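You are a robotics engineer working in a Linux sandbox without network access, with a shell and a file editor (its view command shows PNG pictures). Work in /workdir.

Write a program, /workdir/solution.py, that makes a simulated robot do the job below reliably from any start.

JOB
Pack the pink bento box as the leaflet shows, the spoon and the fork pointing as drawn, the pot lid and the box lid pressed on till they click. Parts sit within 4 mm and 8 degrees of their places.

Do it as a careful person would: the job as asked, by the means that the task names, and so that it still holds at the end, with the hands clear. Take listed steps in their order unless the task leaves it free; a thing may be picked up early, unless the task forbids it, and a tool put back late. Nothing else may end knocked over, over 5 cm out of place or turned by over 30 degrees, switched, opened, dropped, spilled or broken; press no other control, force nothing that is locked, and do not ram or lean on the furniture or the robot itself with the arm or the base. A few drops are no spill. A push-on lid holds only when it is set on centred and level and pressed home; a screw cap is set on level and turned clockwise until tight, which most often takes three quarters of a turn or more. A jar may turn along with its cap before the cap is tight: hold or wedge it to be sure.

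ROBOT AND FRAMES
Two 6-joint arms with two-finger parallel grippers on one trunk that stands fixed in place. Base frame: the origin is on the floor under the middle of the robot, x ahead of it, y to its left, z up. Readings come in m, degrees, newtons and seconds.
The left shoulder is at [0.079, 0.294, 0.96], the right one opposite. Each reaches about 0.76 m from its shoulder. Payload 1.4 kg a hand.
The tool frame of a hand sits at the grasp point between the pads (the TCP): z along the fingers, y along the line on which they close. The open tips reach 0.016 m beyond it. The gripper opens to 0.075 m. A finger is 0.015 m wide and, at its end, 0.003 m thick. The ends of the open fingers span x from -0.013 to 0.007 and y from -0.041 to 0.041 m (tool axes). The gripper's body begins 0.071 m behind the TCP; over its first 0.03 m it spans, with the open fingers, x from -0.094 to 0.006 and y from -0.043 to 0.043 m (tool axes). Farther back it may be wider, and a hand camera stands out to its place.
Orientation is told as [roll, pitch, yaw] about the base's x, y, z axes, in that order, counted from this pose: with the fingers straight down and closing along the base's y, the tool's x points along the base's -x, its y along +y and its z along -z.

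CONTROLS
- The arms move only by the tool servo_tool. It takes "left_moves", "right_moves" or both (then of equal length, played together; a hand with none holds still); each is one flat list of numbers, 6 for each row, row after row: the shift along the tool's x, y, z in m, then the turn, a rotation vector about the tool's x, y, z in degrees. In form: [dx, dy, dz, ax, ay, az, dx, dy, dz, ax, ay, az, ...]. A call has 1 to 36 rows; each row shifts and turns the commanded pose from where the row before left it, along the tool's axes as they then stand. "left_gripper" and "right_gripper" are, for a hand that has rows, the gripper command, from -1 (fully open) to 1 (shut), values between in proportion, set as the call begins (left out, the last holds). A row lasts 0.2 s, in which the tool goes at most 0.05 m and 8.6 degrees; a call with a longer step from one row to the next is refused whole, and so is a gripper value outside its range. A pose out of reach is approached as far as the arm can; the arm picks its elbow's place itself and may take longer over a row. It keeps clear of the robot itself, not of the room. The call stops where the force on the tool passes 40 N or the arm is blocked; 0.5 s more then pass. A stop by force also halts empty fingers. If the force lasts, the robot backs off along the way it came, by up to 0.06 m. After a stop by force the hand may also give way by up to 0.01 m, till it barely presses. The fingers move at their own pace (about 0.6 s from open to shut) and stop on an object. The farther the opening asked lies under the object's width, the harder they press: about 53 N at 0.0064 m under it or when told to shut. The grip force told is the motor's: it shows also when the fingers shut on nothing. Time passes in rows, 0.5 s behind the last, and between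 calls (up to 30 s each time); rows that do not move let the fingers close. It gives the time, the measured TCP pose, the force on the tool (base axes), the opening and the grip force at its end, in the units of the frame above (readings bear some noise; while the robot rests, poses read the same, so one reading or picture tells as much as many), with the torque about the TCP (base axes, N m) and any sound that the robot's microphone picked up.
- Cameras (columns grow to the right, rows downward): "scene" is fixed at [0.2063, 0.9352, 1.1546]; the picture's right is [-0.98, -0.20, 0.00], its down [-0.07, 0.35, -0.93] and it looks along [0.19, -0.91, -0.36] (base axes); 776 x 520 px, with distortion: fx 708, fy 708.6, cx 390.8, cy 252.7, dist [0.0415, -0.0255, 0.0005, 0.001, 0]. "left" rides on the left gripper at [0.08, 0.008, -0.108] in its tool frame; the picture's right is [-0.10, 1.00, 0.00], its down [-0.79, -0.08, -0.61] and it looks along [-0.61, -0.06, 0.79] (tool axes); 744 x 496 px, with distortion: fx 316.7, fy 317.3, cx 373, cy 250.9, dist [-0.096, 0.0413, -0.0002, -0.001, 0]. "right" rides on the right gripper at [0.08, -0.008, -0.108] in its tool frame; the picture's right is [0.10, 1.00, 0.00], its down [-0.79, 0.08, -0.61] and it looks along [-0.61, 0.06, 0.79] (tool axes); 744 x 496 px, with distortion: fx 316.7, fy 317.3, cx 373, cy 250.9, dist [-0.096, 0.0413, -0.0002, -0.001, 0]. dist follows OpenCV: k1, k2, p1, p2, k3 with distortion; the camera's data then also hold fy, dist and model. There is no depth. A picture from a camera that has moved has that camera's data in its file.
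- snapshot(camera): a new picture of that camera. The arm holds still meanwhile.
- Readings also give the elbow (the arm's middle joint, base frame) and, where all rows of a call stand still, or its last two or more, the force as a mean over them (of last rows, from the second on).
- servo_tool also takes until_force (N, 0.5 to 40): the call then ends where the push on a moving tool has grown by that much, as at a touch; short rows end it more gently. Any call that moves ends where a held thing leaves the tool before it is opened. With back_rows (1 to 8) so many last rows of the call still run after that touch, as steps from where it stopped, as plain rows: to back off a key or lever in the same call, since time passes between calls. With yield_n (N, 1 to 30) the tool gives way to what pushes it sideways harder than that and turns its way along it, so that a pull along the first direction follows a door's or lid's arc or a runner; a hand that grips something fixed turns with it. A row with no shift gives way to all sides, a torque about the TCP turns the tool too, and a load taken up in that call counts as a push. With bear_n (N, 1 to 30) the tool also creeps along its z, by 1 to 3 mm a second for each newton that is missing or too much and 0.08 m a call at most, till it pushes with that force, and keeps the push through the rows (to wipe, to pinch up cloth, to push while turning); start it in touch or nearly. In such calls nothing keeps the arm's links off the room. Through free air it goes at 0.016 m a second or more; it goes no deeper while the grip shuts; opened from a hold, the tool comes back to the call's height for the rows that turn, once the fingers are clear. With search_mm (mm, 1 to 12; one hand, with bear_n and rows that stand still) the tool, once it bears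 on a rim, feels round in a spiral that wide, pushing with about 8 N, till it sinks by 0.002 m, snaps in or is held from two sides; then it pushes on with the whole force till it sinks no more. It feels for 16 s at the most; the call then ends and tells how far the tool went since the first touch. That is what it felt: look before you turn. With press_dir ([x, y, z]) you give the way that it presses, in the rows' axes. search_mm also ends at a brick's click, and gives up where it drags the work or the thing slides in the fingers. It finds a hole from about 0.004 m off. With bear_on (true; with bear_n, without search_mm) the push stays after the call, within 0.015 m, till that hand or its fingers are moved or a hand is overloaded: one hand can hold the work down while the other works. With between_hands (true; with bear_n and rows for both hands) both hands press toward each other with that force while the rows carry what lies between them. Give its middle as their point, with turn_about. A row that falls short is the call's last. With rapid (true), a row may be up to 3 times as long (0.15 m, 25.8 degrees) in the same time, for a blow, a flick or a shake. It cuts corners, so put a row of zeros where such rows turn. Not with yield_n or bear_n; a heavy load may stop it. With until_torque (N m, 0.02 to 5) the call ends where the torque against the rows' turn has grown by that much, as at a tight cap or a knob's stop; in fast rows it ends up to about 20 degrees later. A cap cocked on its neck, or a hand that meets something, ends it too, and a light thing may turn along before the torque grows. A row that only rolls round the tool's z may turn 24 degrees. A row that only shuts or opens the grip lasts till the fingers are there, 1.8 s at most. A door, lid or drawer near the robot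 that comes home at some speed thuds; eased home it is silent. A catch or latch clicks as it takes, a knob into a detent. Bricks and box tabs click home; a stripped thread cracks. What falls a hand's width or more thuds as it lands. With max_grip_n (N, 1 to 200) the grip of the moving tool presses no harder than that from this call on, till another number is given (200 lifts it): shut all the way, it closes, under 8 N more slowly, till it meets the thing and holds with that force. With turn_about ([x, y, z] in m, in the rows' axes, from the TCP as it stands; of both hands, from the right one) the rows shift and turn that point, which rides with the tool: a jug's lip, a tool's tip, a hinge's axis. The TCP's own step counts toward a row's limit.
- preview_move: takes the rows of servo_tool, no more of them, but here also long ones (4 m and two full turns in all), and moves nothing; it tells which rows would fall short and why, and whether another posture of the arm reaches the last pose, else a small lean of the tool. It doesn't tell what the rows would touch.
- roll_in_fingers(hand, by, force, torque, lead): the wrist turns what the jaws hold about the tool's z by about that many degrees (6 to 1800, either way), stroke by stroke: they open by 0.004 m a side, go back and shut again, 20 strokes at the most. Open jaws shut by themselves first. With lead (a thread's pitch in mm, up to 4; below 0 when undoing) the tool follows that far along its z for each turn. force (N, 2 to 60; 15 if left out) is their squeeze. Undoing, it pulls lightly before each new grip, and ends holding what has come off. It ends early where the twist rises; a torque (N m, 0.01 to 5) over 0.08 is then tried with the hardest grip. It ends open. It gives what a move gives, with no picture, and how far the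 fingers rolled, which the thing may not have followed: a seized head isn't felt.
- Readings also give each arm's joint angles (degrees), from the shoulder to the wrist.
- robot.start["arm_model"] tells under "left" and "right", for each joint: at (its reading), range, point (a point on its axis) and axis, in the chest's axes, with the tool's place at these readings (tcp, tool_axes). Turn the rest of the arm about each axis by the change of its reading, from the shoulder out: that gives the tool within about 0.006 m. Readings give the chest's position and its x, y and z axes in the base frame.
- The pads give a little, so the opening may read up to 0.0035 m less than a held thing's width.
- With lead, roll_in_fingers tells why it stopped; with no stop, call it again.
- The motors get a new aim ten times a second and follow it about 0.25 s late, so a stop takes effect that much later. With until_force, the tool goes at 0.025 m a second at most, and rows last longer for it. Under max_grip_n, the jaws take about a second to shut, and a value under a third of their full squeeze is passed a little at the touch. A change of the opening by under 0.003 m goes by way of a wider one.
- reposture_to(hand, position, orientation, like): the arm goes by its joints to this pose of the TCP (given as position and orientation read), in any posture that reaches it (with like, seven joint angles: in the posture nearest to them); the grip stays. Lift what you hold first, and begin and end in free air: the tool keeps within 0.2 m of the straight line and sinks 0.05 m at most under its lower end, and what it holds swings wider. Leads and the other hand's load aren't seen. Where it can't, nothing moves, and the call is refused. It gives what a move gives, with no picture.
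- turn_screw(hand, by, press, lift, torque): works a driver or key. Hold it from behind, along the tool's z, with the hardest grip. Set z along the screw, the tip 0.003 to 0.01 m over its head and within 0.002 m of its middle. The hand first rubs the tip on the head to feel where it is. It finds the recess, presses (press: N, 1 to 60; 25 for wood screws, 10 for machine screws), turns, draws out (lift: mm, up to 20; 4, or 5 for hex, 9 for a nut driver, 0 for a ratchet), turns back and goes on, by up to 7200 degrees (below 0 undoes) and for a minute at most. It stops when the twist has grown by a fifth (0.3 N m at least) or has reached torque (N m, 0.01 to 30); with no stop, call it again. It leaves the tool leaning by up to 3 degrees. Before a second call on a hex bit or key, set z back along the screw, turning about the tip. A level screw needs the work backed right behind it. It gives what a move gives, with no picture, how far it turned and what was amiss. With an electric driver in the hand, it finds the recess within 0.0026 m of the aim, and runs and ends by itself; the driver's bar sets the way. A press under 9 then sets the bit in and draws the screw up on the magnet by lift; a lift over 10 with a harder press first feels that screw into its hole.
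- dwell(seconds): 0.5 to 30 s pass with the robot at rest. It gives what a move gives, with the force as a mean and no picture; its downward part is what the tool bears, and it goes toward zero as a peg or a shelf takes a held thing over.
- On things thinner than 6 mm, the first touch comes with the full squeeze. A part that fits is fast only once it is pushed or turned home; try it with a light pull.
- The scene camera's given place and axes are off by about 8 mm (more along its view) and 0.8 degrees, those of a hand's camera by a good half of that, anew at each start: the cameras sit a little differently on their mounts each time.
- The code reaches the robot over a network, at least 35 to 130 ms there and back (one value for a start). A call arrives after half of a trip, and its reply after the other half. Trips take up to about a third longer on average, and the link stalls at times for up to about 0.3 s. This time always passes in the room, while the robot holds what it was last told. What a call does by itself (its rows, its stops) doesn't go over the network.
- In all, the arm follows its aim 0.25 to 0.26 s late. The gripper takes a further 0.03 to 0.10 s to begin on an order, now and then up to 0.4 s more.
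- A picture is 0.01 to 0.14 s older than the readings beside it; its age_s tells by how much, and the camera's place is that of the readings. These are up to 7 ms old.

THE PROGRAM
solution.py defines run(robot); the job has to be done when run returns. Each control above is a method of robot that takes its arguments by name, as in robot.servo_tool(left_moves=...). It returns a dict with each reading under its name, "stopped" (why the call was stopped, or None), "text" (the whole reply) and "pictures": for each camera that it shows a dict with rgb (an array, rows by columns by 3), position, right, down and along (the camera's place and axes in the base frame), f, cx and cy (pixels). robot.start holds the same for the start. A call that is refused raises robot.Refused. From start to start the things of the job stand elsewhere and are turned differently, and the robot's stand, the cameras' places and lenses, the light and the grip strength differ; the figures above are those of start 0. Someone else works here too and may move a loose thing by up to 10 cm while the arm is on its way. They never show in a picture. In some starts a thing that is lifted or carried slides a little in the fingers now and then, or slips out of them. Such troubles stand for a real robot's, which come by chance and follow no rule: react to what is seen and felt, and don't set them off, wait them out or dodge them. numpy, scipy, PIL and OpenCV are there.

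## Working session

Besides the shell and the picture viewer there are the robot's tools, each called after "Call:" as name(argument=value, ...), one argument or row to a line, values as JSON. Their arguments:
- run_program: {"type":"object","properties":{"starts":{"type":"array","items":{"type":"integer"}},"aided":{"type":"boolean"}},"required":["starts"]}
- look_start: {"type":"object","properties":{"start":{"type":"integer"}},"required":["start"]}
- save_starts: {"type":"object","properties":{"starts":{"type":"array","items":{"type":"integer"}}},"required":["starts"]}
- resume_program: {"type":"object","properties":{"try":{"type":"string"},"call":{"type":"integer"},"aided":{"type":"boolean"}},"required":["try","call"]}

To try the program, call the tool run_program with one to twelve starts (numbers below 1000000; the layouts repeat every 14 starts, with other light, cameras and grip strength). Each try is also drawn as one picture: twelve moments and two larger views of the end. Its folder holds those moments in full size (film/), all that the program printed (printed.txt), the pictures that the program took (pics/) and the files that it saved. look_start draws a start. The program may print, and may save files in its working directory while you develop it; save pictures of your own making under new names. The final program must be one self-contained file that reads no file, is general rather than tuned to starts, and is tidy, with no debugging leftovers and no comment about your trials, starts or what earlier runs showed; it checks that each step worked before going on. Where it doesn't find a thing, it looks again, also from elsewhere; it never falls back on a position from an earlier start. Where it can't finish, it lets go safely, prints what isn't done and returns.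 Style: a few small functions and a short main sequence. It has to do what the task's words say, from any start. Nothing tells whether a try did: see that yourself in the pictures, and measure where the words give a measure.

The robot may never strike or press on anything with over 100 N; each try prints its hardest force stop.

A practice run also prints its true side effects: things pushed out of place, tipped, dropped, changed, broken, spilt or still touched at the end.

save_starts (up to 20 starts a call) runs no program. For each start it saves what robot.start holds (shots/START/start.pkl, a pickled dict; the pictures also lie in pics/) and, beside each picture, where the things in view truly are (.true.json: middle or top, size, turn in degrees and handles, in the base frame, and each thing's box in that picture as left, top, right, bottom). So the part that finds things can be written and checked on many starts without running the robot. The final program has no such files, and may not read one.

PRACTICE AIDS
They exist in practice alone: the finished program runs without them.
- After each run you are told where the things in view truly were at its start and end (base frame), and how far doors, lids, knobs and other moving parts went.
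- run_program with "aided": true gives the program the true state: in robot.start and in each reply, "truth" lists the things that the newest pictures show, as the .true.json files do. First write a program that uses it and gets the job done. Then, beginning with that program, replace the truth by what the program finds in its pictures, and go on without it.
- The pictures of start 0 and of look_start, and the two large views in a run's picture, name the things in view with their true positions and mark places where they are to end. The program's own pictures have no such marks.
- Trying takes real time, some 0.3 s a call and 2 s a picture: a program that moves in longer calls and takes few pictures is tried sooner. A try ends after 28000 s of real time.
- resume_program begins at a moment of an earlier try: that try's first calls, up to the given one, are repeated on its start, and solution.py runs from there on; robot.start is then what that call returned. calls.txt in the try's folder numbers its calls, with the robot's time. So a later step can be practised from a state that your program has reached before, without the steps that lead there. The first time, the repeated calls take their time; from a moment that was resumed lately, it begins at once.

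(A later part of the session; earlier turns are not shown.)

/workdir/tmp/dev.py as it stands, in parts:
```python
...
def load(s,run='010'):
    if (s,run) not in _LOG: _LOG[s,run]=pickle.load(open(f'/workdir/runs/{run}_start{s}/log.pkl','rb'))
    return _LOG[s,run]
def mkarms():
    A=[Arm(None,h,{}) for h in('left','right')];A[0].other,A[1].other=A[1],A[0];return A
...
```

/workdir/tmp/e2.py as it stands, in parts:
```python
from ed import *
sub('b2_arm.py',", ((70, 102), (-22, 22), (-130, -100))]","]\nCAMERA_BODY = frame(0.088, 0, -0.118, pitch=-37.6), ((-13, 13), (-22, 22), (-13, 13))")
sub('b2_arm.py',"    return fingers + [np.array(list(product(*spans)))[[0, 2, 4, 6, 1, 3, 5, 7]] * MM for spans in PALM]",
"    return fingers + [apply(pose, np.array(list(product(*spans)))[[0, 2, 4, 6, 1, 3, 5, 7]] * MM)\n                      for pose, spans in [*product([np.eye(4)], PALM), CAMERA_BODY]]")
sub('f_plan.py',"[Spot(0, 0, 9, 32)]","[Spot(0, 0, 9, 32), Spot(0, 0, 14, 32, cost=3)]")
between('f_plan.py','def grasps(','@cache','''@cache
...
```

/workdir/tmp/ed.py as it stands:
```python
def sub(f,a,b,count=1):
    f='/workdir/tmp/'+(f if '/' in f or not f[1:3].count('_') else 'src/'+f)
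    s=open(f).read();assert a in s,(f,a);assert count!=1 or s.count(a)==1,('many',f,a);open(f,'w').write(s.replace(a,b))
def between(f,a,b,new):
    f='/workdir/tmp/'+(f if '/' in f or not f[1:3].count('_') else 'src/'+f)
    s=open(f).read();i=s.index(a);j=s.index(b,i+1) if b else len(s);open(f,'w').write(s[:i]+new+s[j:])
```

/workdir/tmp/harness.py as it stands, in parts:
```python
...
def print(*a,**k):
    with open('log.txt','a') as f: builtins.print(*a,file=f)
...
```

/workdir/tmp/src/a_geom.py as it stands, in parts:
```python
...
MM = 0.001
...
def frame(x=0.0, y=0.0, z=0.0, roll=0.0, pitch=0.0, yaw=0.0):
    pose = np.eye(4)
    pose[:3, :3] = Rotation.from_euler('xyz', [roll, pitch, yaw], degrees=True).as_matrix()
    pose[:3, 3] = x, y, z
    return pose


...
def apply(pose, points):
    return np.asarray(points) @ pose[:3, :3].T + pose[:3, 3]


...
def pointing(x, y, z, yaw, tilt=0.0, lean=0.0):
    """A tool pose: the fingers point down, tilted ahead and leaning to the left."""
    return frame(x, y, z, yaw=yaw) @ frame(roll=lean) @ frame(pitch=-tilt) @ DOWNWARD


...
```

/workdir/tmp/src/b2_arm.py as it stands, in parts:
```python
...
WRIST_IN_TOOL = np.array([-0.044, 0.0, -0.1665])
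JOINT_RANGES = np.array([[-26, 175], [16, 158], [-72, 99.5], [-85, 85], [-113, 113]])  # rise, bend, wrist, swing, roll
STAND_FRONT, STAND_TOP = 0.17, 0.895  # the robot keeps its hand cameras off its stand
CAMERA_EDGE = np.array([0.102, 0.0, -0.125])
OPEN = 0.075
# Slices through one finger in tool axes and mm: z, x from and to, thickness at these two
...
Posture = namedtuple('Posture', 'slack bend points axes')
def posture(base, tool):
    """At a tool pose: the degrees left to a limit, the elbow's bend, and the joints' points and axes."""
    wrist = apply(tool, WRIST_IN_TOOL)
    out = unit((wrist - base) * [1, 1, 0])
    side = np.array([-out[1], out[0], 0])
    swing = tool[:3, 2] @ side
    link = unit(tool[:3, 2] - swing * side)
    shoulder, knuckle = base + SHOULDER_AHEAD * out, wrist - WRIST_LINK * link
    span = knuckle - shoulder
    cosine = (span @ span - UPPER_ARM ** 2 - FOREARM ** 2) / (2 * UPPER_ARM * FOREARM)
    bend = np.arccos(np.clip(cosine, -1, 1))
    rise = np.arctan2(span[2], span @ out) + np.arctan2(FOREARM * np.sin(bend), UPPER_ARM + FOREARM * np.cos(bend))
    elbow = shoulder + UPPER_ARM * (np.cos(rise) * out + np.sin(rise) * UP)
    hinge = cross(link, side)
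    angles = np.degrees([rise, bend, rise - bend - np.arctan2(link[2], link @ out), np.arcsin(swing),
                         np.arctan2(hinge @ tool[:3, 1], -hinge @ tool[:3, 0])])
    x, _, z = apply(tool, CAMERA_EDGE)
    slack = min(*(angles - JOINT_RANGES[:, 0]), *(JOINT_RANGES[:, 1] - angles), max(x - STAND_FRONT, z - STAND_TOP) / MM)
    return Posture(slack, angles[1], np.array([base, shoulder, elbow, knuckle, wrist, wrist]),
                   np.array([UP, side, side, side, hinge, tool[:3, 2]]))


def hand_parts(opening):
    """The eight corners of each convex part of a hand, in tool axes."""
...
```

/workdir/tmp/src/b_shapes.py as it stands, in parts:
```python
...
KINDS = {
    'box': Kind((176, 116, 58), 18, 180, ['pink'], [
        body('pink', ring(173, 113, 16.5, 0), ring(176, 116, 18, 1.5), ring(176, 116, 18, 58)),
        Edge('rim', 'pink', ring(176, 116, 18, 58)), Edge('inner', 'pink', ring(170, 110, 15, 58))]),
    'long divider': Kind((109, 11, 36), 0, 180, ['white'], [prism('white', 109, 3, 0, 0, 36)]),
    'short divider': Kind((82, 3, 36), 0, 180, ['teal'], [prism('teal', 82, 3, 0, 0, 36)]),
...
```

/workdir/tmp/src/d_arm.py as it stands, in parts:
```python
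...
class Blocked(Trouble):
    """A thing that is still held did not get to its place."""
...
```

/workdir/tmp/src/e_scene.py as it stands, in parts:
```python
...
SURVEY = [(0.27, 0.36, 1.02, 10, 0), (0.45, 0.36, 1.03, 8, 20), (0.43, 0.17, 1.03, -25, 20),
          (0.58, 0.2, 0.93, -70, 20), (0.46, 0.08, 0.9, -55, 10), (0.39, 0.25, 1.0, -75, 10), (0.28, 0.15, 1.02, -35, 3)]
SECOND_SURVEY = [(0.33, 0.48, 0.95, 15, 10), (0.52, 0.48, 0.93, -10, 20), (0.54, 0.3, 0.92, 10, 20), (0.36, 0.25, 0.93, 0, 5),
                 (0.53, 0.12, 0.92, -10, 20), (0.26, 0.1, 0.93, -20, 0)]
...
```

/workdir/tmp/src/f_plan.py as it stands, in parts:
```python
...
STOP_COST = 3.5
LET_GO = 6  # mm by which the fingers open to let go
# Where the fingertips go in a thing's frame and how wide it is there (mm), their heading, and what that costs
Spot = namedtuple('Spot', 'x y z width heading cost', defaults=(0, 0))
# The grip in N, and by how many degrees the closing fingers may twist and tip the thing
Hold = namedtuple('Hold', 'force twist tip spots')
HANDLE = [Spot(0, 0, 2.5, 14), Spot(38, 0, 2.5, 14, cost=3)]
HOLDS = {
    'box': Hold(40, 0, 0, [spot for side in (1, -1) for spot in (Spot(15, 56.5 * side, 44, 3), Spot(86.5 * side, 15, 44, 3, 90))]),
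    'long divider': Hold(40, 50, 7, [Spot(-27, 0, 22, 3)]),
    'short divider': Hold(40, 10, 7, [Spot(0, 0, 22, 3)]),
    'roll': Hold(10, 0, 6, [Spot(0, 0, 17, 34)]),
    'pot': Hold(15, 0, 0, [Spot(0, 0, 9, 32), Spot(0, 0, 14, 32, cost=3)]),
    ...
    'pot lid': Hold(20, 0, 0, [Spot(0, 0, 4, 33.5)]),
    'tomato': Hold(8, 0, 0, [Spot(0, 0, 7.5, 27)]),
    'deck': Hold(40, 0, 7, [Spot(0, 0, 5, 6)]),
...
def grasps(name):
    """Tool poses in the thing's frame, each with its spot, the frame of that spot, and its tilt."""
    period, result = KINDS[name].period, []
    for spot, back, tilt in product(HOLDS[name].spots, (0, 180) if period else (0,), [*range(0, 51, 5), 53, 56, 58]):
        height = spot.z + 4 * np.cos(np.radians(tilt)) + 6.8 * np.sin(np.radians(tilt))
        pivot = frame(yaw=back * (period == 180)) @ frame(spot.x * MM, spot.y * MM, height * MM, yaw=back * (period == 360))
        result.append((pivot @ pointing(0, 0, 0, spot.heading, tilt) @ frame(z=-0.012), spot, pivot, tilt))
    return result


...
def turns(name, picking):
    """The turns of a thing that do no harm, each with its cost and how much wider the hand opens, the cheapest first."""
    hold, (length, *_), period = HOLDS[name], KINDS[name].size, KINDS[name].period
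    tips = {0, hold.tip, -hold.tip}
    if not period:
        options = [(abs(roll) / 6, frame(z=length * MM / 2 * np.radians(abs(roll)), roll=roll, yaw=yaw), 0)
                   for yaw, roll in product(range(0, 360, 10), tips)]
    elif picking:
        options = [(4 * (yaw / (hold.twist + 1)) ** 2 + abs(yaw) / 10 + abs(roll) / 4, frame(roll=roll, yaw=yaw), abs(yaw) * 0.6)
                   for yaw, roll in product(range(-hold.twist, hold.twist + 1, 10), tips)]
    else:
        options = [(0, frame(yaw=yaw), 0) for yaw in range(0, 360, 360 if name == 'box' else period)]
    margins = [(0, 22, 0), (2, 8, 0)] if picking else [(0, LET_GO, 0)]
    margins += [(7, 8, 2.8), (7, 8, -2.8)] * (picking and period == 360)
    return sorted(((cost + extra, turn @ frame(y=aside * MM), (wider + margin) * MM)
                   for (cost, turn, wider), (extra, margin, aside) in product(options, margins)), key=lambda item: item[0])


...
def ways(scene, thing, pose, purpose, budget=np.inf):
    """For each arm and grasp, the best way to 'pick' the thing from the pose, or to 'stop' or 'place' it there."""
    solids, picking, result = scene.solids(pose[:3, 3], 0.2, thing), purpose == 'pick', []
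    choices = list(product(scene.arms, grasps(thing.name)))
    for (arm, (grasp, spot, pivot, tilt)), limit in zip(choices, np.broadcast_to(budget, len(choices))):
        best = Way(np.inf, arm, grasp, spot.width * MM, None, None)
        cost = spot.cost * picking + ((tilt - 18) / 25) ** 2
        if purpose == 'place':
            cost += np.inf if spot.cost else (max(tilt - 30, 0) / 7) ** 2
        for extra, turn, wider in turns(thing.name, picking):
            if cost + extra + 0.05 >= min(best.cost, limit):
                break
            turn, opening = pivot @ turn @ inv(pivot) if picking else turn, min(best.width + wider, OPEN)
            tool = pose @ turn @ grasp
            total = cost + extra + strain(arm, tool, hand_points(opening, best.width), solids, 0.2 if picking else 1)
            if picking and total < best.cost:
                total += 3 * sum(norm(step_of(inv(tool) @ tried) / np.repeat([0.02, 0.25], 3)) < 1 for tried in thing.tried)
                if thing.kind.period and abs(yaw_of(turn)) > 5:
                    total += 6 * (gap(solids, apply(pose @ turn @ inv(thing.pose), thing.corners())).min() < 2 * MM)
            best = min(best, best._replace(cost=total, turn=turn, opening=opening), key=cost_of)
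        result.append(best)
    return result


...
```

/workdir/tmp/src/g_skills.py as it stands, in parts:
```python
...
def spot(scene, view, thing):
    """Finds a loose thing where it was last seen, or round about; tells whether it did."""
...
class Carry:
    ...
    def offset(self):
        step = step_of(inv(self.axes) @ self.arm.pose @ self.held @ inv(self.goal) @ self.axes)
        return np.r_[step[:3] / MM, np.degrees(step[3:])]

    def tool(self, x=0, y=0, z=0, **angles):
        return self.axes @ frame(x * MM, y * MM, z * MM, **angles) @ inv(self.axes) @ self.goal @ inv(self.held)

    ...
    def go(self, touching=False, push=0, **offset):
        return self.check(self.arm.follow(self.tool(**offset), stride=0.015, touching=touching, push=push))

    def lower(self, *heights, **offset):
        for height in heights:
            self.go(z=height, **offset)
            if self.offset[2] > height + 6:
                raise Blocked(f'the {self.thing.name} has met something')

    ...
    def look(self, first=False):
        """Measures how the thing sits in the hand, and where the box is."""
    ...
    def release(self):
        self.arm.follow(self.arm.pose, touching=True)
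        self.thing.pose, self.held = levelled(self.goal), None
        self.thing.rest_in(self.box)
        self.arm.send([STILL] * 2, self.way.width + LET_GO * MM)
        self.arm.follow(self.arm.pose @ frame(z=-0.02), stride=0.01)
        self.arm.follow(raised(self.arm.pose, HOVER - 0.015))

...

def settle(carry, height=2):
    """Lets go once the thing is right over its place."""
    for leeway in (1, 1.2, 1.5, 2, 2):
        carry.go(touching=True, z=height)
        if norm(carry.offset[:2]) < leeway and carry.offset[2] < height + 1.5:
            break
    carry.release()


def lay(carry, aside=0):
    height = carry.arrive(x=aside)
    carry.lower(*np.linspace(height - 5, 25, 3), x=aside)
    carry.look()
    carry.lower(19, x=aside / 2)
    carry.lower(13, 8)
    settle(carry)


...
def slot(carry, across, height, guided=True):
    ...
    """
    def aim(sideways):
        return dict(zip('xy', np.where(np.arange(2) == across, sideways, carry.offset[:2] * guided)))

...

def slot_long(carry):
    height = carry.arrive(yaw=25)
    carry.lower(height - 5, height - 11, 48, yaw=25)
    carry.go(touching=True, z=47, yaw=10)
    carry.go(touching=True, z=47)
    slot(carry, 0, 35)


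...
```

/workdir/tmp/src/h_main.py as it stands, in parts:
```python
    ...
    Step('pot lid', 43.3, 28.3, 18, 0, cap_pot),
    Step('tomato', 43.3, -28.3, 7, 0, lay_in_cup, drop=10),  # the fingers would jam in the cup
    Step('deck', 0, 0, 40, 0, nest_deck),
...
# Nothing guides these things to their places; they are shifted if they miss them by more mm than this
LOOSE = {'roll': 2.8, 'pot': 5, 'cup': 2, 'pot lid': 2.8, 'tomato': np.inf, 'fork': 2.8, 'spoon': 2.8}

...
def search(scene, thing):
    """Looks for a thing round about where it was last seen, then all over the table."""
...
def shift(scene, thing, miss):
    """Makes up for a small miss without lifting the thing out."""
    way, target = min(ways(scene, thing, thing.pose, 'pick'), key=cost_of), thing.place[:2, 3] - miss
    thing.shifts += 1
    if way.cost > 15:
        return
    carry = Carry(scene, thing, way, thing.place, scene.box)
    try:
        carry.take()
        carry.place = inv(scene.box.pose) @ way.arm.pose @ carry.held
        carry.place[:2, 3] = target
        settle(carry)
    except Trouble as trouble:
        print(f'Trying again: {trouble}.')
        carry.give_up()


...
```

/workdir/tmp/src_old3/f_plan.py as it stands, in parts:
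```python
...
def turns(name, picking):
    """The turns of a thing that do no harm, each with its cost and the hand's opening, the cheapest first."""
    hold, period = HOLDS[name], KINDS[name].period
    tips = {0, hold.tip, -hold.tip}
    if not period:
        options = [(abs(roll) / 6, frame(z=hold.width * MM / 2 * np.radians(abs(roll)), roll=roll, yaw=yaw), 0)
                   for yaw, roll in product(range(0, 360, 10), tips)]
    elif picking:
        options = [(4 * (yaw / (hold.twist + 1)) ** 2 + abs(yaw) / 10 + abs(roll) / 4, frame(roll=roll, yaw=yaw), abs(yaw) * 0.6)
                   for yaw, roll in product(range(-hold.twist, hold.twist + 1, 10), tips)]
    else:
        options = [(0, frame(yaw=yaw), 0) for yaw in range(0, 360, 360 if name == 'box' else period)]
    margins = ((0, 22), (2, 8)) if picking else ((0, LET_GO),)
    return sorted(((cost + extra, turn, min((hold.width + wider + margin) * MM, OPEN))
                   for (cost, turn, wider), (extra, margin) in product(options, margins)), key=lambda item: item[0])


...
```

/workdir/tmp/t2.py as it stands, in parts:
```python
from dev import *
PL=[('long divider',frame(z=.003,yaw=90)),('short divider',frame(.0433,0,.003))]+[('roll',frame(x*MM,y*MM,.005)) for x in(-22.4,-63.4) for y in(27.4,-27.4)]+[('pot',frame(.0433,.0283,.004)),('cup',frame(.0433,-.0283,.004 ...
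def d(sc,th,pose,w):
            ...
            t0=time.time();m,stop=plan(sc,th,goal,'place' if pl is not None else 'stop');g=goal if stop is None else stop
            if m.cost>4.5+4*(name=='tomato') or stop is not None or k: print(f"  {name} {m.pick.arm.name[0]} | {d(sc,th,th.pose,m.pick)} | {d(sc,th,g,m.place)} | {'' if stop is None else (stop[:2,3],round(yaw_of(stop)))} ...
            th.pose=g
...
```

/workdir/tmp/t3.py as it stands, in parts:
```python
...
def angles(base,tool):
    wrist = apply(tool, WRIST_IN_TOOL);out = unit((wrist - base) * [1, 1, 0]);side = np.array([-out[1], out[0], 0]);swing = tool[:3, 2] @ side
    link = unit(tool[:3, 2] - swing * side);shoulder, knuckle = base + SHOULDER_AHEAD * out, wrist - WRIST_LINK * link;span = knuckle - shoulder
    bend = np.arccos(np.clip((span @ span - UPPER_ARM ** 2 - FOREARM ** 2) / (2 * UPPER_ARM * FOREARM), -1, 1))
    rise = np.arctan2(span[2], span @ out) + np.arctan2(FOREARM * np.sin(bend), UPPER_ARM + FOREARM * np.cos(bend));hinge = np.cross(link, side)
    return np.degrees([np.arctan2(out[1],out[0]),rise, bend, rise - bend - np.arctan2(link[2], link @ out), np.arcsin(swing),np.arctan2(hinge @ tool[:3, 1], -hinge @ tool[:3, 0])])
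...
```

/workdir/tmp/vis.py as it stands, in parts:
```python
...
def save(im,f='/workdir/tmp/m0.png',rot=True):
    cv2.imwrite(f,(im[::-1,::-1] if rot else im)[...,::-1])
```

```bash
cd /workdir/tmp; cat /workdir/runs/025*/log.txt | cut -c1-400; cat > q6.py <<'EOF'
from dev import *
import re,collections
D=pickle.load(open(glob.glob('/workdir/runs/025*/prev.pkl')[0],'rb'));A=mkarms()[0]
print(collections.Counter(re.sub(r'[-\d.]+','#',re.sub(r'row [\d, ]+','row ',t))[:110] for *_,t in D).most_common(12))
R=[]
for x,y,yaw,tilt,t in D:
    m=re.search(r'short: row ([\d, ]+)',t);rows=[int(k) for k in re.findall(r'\d+',m[1])] if m else []
    P=pointing(x,y,.765,yaw,tilt);q=posture(A.base,P);az=np.degrees(np.arctan2(*(q.points[4]-A.base)[1::-1]))
    R.append((x,y,yaw,tilt,az,q.bend,q.slack,min(rows+[9]),6 in rows,'no clear posture' in t))
R=np.array(R);np.save('R.npy',R)
bad=R[:,7]<9
print('bad',bad.sum(),'last bad',R[:,8].sum(),'model ok but bad',(bad&(R[:,6]>2)).sum(),'model bad but ok',(~bad&(R[:,6]<2)).sum())
for lo in range(-100,70,10): 
    k=(R[:,4]>=lo)&(R[:,4]<lo+10)&(R[:,6]>2);print(lo,k.sum(),bad[k].sum())
print(R[bad&(R[:,6]>2)&(R[:,4]>-60)][:60])
EOF
python q6.py
```

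```text
{'stopped': None, 'text': 'every row is in reach', 'every row is in reach': '', 'truth': [{'name': 'pink bento box', 'centre': [0.372, -0.049, 0.774], 'size': [0.176, 0.116, 0.058], 'yaw': 90.0, 'tilt': 0, 'foot_top_z': [0.745, 0.803]}, {'name': 'long white divider', 'centre': [0.634, 0.257, 0.763], 'size': [0.109, 0.011, 0.036], 'yaw': -147.0, 'tilt': 0, 'foot_top_z': [0.745, 0.781]}, {'name': 's
[('every row is in reach', 567), ("left hand would fall short: row (row : the arm would meet the robot's body; short by # m and # degrees; no cle", 310), ("left hand would fall short: row (row : the arm would meet the robot's body; short by # m and # degrees; anothe", 14), ('left hand would fall short: row (row : the arm would meet the other arm; short by # m and # degrees; another p', 7), ('left hand would fall short: row (row : the arm would meet the other arm; short by # m and # degrees; no clear ', 2)]
bad 333 last bad 332.0 model ok but bad 108 model bad but ok 73
-100 0 0
-90 0 0
-80 9 7
-70 68 33
-60 103 19
-50 69 8
-40 55 8
-30 41 4
-20 41 3
-10 26 7
0 25 2
10 42 6
20 38 4
30 49 3
40 30 4
50 5 0
60 1 0
[[   0.2     0.41   79.74   13.88   37.34  144.68   11.31    5.      1.      1.  ]
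 [   0.2     0.25  -89.63   40.75   11.89  148.07    7.94    5.      1.      1.  ]
 [   0.2     0.44  130.76   15.19   44.7   137.1    20.9     5.      1.      1.  ]
 [   0.19    0.11 -119.7    56.35  -25.56  135.14   15.55    5.      1.      1.  ]
 [   0.24    0.19 -132.81    0.8   -43.12  135.97   22.03    6.      1.      1.  ]
 [   0.21    0.22  -90.5    22.34  -19.5   148.71    9.29    5.      1.      1.  ]
 [   0.22    0.35  101.98    7.7    23.88  144.96   13.04    5.      1.      1.  ]
 [   0.19    0.18 -116.88   44.47  -14.56  140.65    5.99    5.      1.      1.  ]
 [   0.2     0.03 -125.59   22.04  -58.71  116.2    41.8     5.      1.      1.  ]
 [   0.26    0.03 -135.35    6.57  -57.11  103.42   34.83    6.      1.      1.  ]
 [   0.21    0.18 -148.32    8.21  -44.41  140.72    8.95    5.      1.      1.  ]
 [   0.23    0.3    89.88   14.28   -0.52  144.78   13.22    6.      1.      1.  ]
 [   0.19    0.19   79.86    4.07  -30.21  146.02    2.88    5.      1.      1.  ]
 [   0.22    0.05  -99.21   13.26  -58.19  116.26   41.74    6.      1.      1.  ]
 [   0.22    0.09  -99.05   41.8   -36.83  140.57   17.43    6.      1.      1.  ]
 [   0.22    0.45  115.99   44.58   20.98  134.18   15.98    6.      1.      1.  ]
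 [   0.22    0.19  -90.72   19.25  -30.14  142.85   15.15    6.      1.      1.  ]
 [   0.21    0.34  134.47    3.14   26.04  150.73    4.55    5.      1.      1.  ]
 [   0.22   -0.   -125.32   33.3   -52.75  111.37   43.59    6.      1.      1.  ]
 [   0.22    0.1  -126.43   32.36  -40.02  127.85   27.25    6.      1.      1.  ]
 [   0.21   -0.01 -118.42   43.2   -51.96  120.71   37.29    5.      1.      1.  ]
 [   0.21    0.18 -119.42   17.14  -37.    140.48   17.52    5.      1.      1.  ]
 [   0.22    0.5    75.57   37.87   42.56  149.95    8.05    6.      1.      1.  ]
 [   0.2    -0.06 -127.46   41.89  -57.68  105.31   46.21    5.      1.      1.  ]
 [   0.24    0.13 -148.12    8.28  -48.78  126.43   13.57    6.      1.      1.  ]
 [   0.22   -0.04 -118.19   45.47  -52.39  112.64   44.44    6.      1.      1.  ]
 [   0.21    0.04 -105.73   20.71  -56.92  121.7    36.3     5.      1.      1.  ]
 [   0.2     0.42  145.59    9.41   44.24  141.71   11.5     5.      1.      1.  ]
 [   0.24    0.3  -115.98    2.92   -9.88  145.7     6.88    6.      1.      1.  ]
 [   0.22   -0.06 -133.12   34.6   -57.61   95.11   40.42    6.      1.      1.  ]
 [   0.23    0.36   70.99   38.51   -3.36  154.05    3.95    5.      1.      1.  ]
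 [   0.22    0.24  -75.82   49.6    14.01  151.87    6.13    5.      1.      1.  ]
 [   0.22    0.33  130.94    2.01   24.14  148.27    6.19    5.      1.      1.  ]
 [   0.22    0.14  -68.53    2.48  -48.88  124.33    7.98    6.      1.      1.  ]
 [   0.3     0.47   37.76   47.56   34.61  151.44    3.05    5.      1.      0.  ]
 [   0.22    0.19 -135.77   14.66  -33.3   137.96   10.12    5.      1.      1.  ]
 [   0.27    0.04 -164.14    5.6   -56.08  106.97    4.86    6.      1.      0.  ]
 [   0.22   -0.04 -150.56   38.7   -54.51   88.87   15.27    6.      1.      1.  ]
 [   0.19   -0.04 -114.5    39.97  -58.83  118.07   39.93    5.      1.      1.  ]
 [   0.21    0.43  113.01   44.38   14.99  138.32   11.86    5.      1.      1.  ]
 [   0.28    0.31   48.94   37.9   -14.45  149.05    3.95    6.      1.      1.  ]
 [   0.2    -0.12 -161.44   46.48  -59.78   61.64    6.31    6.      1.      1.  ]
 [   0.19    0.41  137.13    5.57   48.26  143.99   14.01    5.      1.      1.  ]
 [   0.24    0.14 -130.57   18.51  -40.13  128.22   22.54    6.      1.      1.  ]
 [   0.2     0.16 -123.49    9.22  -50.88  137.71   20.29    5.      1.      1.  ]
 [   0.21    0.25 -105.27   23.51   -7.36  146.19   11.81    5.      1.      1.  ]
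 [   0.23    0.22   79.65   16.24  -26.    140.09    6.74    6.      1.      1.  ]
 [   0.21    0.19  -83.53   15.58  -36.47  143.24   14.76    5.      1.      1.  ]
 [   0.23    0.18  -69.94    4.66  -39.98  131.57   18.73    6.      1.      1.  ]
 [   0.21    0.34   98.98   29.25    0.7   145.89   12.11    5.      1.      1.  ]
 [   0.21    0.03 -123.15   29.62  -53.66  119.23   38.77    5.      1.      1.  ]
 [   0.21    0.35   88.61   16.6    17.25  147.85   10.15    5.      1.      1.  ]
 [   0.22    0.06 -126.84   27.55  -48.66  122.21   35.79    6.      1.      1.  ]
 [   0.2     0.1  -100.06   19.55  -52.18  132.62   25.38    5.      1.      1.  ]
 [   0.23   -0.1  -146.13   38.03  -58.67   75.54   26.22    6.      1.      1.  ]
 [   0.23    0.22 -127.97    4.18  -34.58  141.05   16.95    5.      1.      1.  ]
 [   0.2     0.32  -95.96    5.92   -1.66  150.97    7.03    5.      1.      1.  ]
 [   0.22    0.26 -101.34   24.61   -3.12  144.45   13.55    6.      1.      1.  ]
 [   0.21    0.24  -87.02    5.02  -28.8   143.88   14.12    5.      1.      1.  ]
 [   0.21    0.   -131.68   23.45  -59.57  110.23   42.38    5.      1.      1.  ]]
```

```bash
cd /workdir/tmp; cat > q7.py <<'EOF'
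from dev import *
R=np.load('R.npy');bad=R[:,7]<9
def feats(P,top):
    out=[]
    for x,y,yaw,tilt,*_ in R:
        H=np.vstack([apply(pointing(x,y,z,yaw,tilt),P) for z in (.885,.825,.765)]);out.append(np.where(H[:,2]<top,H[:,0],1).min())
    return np.array(out)
parts=hand_parts(.075)
sets={'edge':CAMERA_EDGE[None],'all':np.vstack(parts),'cam':parts[-1],'fingers':np.vstack(parts[:8]),'cam+fingers':np.vstack(parts[:8]+parts[-1:]),'cam+palm':np.vstack(parts[8:9]+parts[-1:]),
 'simple':np.array([(x,y*s,z) for x,y,z in [(102,22,-125),(7,60,-58),(-90,50,-58)] for s in (1,-1)])*MM}
for name,P in sets.items():
  for top in (.84,.86,.875,.89,.905,.92):
    f=feats(P,top);best=[]
    for front in np.arange(.12,.21,.005):
        for az in (-60,-63,-66,-70):
            pred=(f<front)|(R[:,4]<az);best.append((2*(bad&~pred).sum()+(~bad&pred).sum(),(bad&~pred).sum(),(~bad&pred).sum(),round(front,3),az))
    print(name,top,min(best))
EOF
python q7.py | sort -t'(' -k2 -n | head -14
```

```text
all 0.875 (102, 10, 82, 0.16, -66)
cam+fingers 0.875 (102, 10, 82, 0.16, -66)
simple 0.875 (102, 10, 82, 0.17, -66)
all 0.86 (103, 9, 85, 0.165, -66)
cam+fingers 0.86 (103, 9, 85, 0.165, -66)
all 0.89 (105, 10, 85, 0.16, -66)
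all 0.905 (105, 10, 85, 0.16, -66)
all 0.92 (105, 10, 85, 0.16, -66)
cam+fingers 0.89 (105, 10, 85, 0.16, -66)
cam+fingers 0.905 (105, 10, 85, 0.16, -66)
cam+fingers 0.92 (105, 10, 85, 0.16, -66)
simple 0.89 (123, 7, 109, 0.17, -66)
simple 0.905 (123, 7, 109, 0.17, -66)
simple 0.92 (123, 7, 109, 0.17, -66)
```

```bash
cd /workdir/tmp; cat > e1.py <<'EOF'
from ed import *
b='b2_arm.py'
sub(b,"""JOINT_RANGES = np.array([[-26, 175], [16, 158], [-72, 99.5], [-85, 85], [-113, 113]])  # rise, bend, wrist, swing, roll
STAND_FRONT, STAND_TOP = 0.17, 0.895  # the robot keeps its hand cameras off its stand
CAMERA_EDGE = np.array([0.102, 0.0, -0.125])
""","""# of the turn outward, the upper arm's rise, the elbow's bend, and the wrist's three joints
JOINT_RANGES = np.array([[-68, 120], [-26, 175], [16, 158], [-72, 99.5], [-85, 85], [-113, 113]])
STAND_FRONT, STAND_TOP = 0.17, 0.88  # the robot keeps its hands off its stand
HAND_CORNERS = np.array([(x, y * side, z) for x, y, z in ((102, 22, -125), (7, 60, -58), (-90, 50, -58)) for side in (1, -1)]) * MM
""")
sub(b,"""    angles = np.degrees([rise, bend, rise - bend - np.arctan2(link[2], link @ out), np.arcsin(swing),
                         np.arctan2(hinge @ tool[:3, 1], -hinge @ tool[:3, 0])])
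    x, _, z = apply(tool, CAMERA_EDGE)
    slack = min(*(angles - JOINT_RANGES[:, 0]), *(JOINT_RANGES[:, 1] - angles), max(x - STAND_FRONT, z - STAND_TOP) / MM)
    return Posture(slack, angles[1],""","""    angles = np.degrees([np.arctan2(out[1] * np.sign(base[1]), out[0]), rise, bend, rise - bend - np.arctan2(link[2], link @ out),
                         np.arcsin(swing), np.arctan2(hinge @ tool[:3, 1], -hinge @ tool[:3, 0])])
    x, _, z = apply(tool, HAND_CORNERS).T
    slack = min(*(angles - JOINT_RANGES[:, 0]), *(JOINT_RANGES[:, 1] - angles), np.maximum(x - STAND_FRONT, z - STAND_TOP).min() / MM)
    return Posture(slack, angles[2],""")
f='f_plan.py'
sub(f,"LET_GO = 6  # mm by which the fingers open to let go\n","")
sub(f,"""their heading, and what that costs
Spot = namedtuple('Spot', 'x y z width heading cost', defaults=(0, 0))
# The grip in N, and by how many degrees the closing fingers may twist and tip the thing
Hold = namedtuple('Hold', 'force twist tip spots')""","""their heading and lean, and what that costs
Spot = namedtuple('Spot', 'x y z width heading lean cost', defaults=(0, 0, 0))
# The grip in N, by how many degrees the closing fingers may twist and tip the thing, and by how many mm they let go
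Hold = namedtuple('Hold', 'force twist tip spots let_go', defaults=(6,))""")
sub(f,"Hold(10, 0, 6, [Spot(0, 0, 17, 34)])","Hold(10, 0, 0, [Spot(0, 0, 17, 34), Spot(0, 0, 17, 35, lean=8), Spot(0, 0, 17, 35, lean=-8)])")
sub(f,"[Spot(0, 0, 7.5, 27)])","[Spot(0, 0, 7.5, 27)], let_go=3)")
sub(f,"spot.heading, tilt)","spot.heading, tilt, spot.lean)")
between(f,"    hold, (length, *_), period =","    margins +=","""    hold, period = HOLDS[name], KINDS[name].period
    if picking and period:
        options = [(4 * (yaw / (hold.twist + 1)) ** 2 + abs(yaw) / 10 + abs(roll) / 4, frame(roll=roll, yaw=yaw), abs(yaw) * 0.6)
                   for yaw, roll in product(range(-hold.twist, hold.twist + 1, 10), {0, hold.tip, -hold.tip})]
    else:
        options = [(0, frame(yaw=yaw), 0) for yaw in range(0, 360, 360 if name == 'box' else period or 10)]
    margins = [(0, 22, 0), (0.8, 14, 0), (2.5, 8, 0)] if picking else [(0, hold.let_go, 0)]
""")
sub(f,"+ ((tilt - 18) / 25) ** 2","+ ((tilt - 18) / 25) ** 2 + abs(spot.lean) / 16")
g='g_skills.py'
sub(g,"self.way.width + LET_GO * MM","self.way.width + HOLDS[self.thing.name].let_go * MM")
between(g,"SWEEP = ","def lay(",'''def settle(carry, height=2):
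    """Lets go once the thing is right over its place; lifts it a little where it seems to drag."""
    for leeway, lift in ((1, 0), (1.2, 0), (1.3, 4), (1.5, 0), (1.8, 4), (2, 0)):
        if lift:
            carry.go(z=height + lift)
        carry.go(touching=True, z=height)
        if norm(carry.offset[:2]) < leeway and carry.offset[2] < height + 1.5:
            break
    carry.release()


''')
between(g,"    def aim(sideways):","def slot_long(",'''    def aim(offset, sideways):
        return dict(zip('xy', np.where(np.arange(2) == across, sideways, offset[:2] * guided)))

    carry.go(z=height + 13, **aim(carry.offset, 0))
    carry.look()
    start = carry.offset
    carry.lower(height + 8, **aim(start, 0))
    for sideways in (0, 1.2, -1.2, 2.5, -2.5):
        carry.lower(height + 4, **aim(start, sideways))
        carry.go(touching=True, z=height - 8, **aim(start, sideways))
        if carry.offset[2] < height - 3:
            break
    carry.look()
    if carry.offset[2] > height - 2.5 or abs(carry.offset[across]) > 3.5:
        raise Blocked(f'the {carry.thing.name} does not slip in')
    for z in (height / 2, 2, -3):
        carry.go(touching=True, z=z, **aim(carry.offset, carry.offset[across]))
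    carry.release()


''')
h='h_main.py'
sub(h,"drop=10)","drop=13)")
sub(h,"""        carry.place[:2, 3] = target
        settle(carry)
""","""        carry.place[:2, 3] = target
        carry.go(z=5, **dict(zip('xy', carry.offset)))
        carry.look()
        carry.go(z=4)
        settle(carry)
""")
sub(h,"{'roll': 2.8, 'pot': 5, 'cup': 2, 'pot lid': 2.8, 'tomato': np.inf, 'fork': 2.8, 'spoon': 2.8}","{'roll': 3, 'pot': 5, 'cup': 2.3, 'pot lid': 3, 'tomato': np.inf, 'fork': 3, 'spoon': 3}")
sub('e_scene.py',"(0.58, 0.2, 0.93, -70, 20)","(0.53, 0.22, 0.91, -70, 20)")
sub('t2.py',"[('roll',frame(x*MM,y*MM,.005))","[('roll',frame(x*MM,y*MM,.004))")
sub('t2.py',"frame(.0433,-.0283,.018)","frame(.0433,-.0283,.020)")
sub('t2.py',"m.cost>4.5+4*(name=='tomato')","m.cost>4.5 or name=='roll' and s==8")
EOF
python e1.py; export OMP_NUM_THREADS=1 OPENBLAS_NUM_THREADS=1; cat > q.py <<'EOF'
from dev import *
A=mkarms()
for p in SURVEY+SECOND_SURVEY+[(.25,.33,1,0,10)]:
    q=posture(A[0].base,pointing(*p));print(p,round(q.slack),round(q.bend))
EOF
python q.py; (python t2.py 8 > o1.txt & python t2.py 11 13 > o2.txt; wait); cat o1.txt o2.txt
```

```text
(0.27, 0.36, 1.02, 10, 0) 1 83
(0.45, 0.36, 1.03, 8, 20) 15 56
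(0.43, 0.17, 1.03, -25, 20) 15 57
(0.53, 0.22, 0.91, -70, 20) 18 44
(0.46, 0.08, 0.9, -55, 10) 19 46
(0.39, 0.25, 1.0, -75, 10) 7 69
(0.28, 0.15, 1.02, -35, 3) 3 75
(0.33, 0.48, 0.95, 15, 10) 24 83
(0.52, 0.48, 0.93, -10, 20) 20 38
(0.54, 0.3, 0.92, 10, 20) 30 51
(0.36, 0.25, 0.93, 0, 5) 24 87
(0.53, 0.12, 0.92, -10, 20) 23 39
(0.26, 0.1, 0.93, -20, 0) 20 89
(0.25, 0.33, 1, 0, 10) 12 100
layout 8 box to [0.4 0. ] 180 0
  roll l |  0.7 [-59  20  -8] w35+22 x-4 tw0 sl21 b118 rm7 |  2.1 [-10  20  -8] w35+6 x-4 tw0 sl27 b73 rm3 |  6s
  roll l |  0.6 [-90  25   8] w35+22 x-5 tw0 sl42 b89 rm24 |  2.1 [10 25  8] w35+6 x-5 tw0 sl26 b70 rm3 |  6s
  roll l |  1.2 [-82  30  -8] w35+22 x-6 tw0 sl28 b44 rm10 |  2.6 [-10  30  -8] w35+6 x-6 tw0 sl29 b75 rm3 |  6s
  roll l |  1.5 [-8 35  8] w35+22 x-7 tw0 sl28 b44 rm40 |  3.3 [10 35  8] w35+6 x-7 tw0 sl26 b71 rm3 |  7s
  pot lid l |  4.3 [-95  20   0] w34+22 x-4 tw0 sl3 b143 rm6 |  1.5 [-90  20   0] w34+6 x-4 tw0 sl22 b80 rm3 |  2s
  fork r |  2.4 [-81  10   0] w14+14 x-2 tw0 sl13 b136 rm4 |  0.2 [-90  10   0] w14+6 x-2 tw0 sl19 b106 rm26 | (array([ 0.39, -0.26]), -90) 9s
  fork r |  0.2 [90 25  0] w14+22 x5 tw0 sl23 b106 rm19 |  2.2 [ 0 25  0] w14+6 x5 tw0 sl21 b73 rm2 |  5s
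  total 58
layout 11 box to [0.4 0. ] 180 0
  roll l |  3.7 [78 20 -8] w35+22 x-4 tw0 sl5 b143 rm7 |  2.1 [-10  20  -8] w35+6 x-4 tw0 sl27 b73 rm3 |  7s
  cup l |  1.9 [-159   10    0] w44+22 x-2 tw0 sl9 b79 rm15 |  2.7 [-90  10   0] w44+6 x-2 tw0 sl24 b83 rm2 |  3s
  pot lid l |  3.8 [40 15  0] w34+14 x-3 tw0 sl14 b126 rm2 |  1.6 [-90  15   0] w34+6 x-3 tw0 sl20 b74 rm3 |  3s
  total 52
layout 13 box to [0.4  0.01] 180 0
  roll l |  4.1 [-98  25  -8] w35+22 x-5 tw0 sl30 b128 rm1 |  2.0 [-10  25  -8] w35+6 x-5 tw0 sl27 b81 rm3 |  7s
  cup r |  4.9 [159  20   0] w44+22 x-4 tw0 sl6 b77 rm2 |  2.9 [90 20  0] w44+6 x-4 tw0 sl21 b79 rm1 |  4s
  spoon r |  0.1 [ 1 15  0] w14+22 x-3 tw0 sl32 b122 rm9 |  0.1 [90 15  0] w14+6 x-3 tw0 sl42 b108 rm32 | (array([ 0.37, -0.19]), 90) 19s
  spoon l |  1.6 [-90  30   0] w14+22 x6 tw0 sl13 b36 rm8 |  2.2 [ 0 30  0] w14+6 x6 tw0 sl20 b80 rm2 |  6s
  total 68
```

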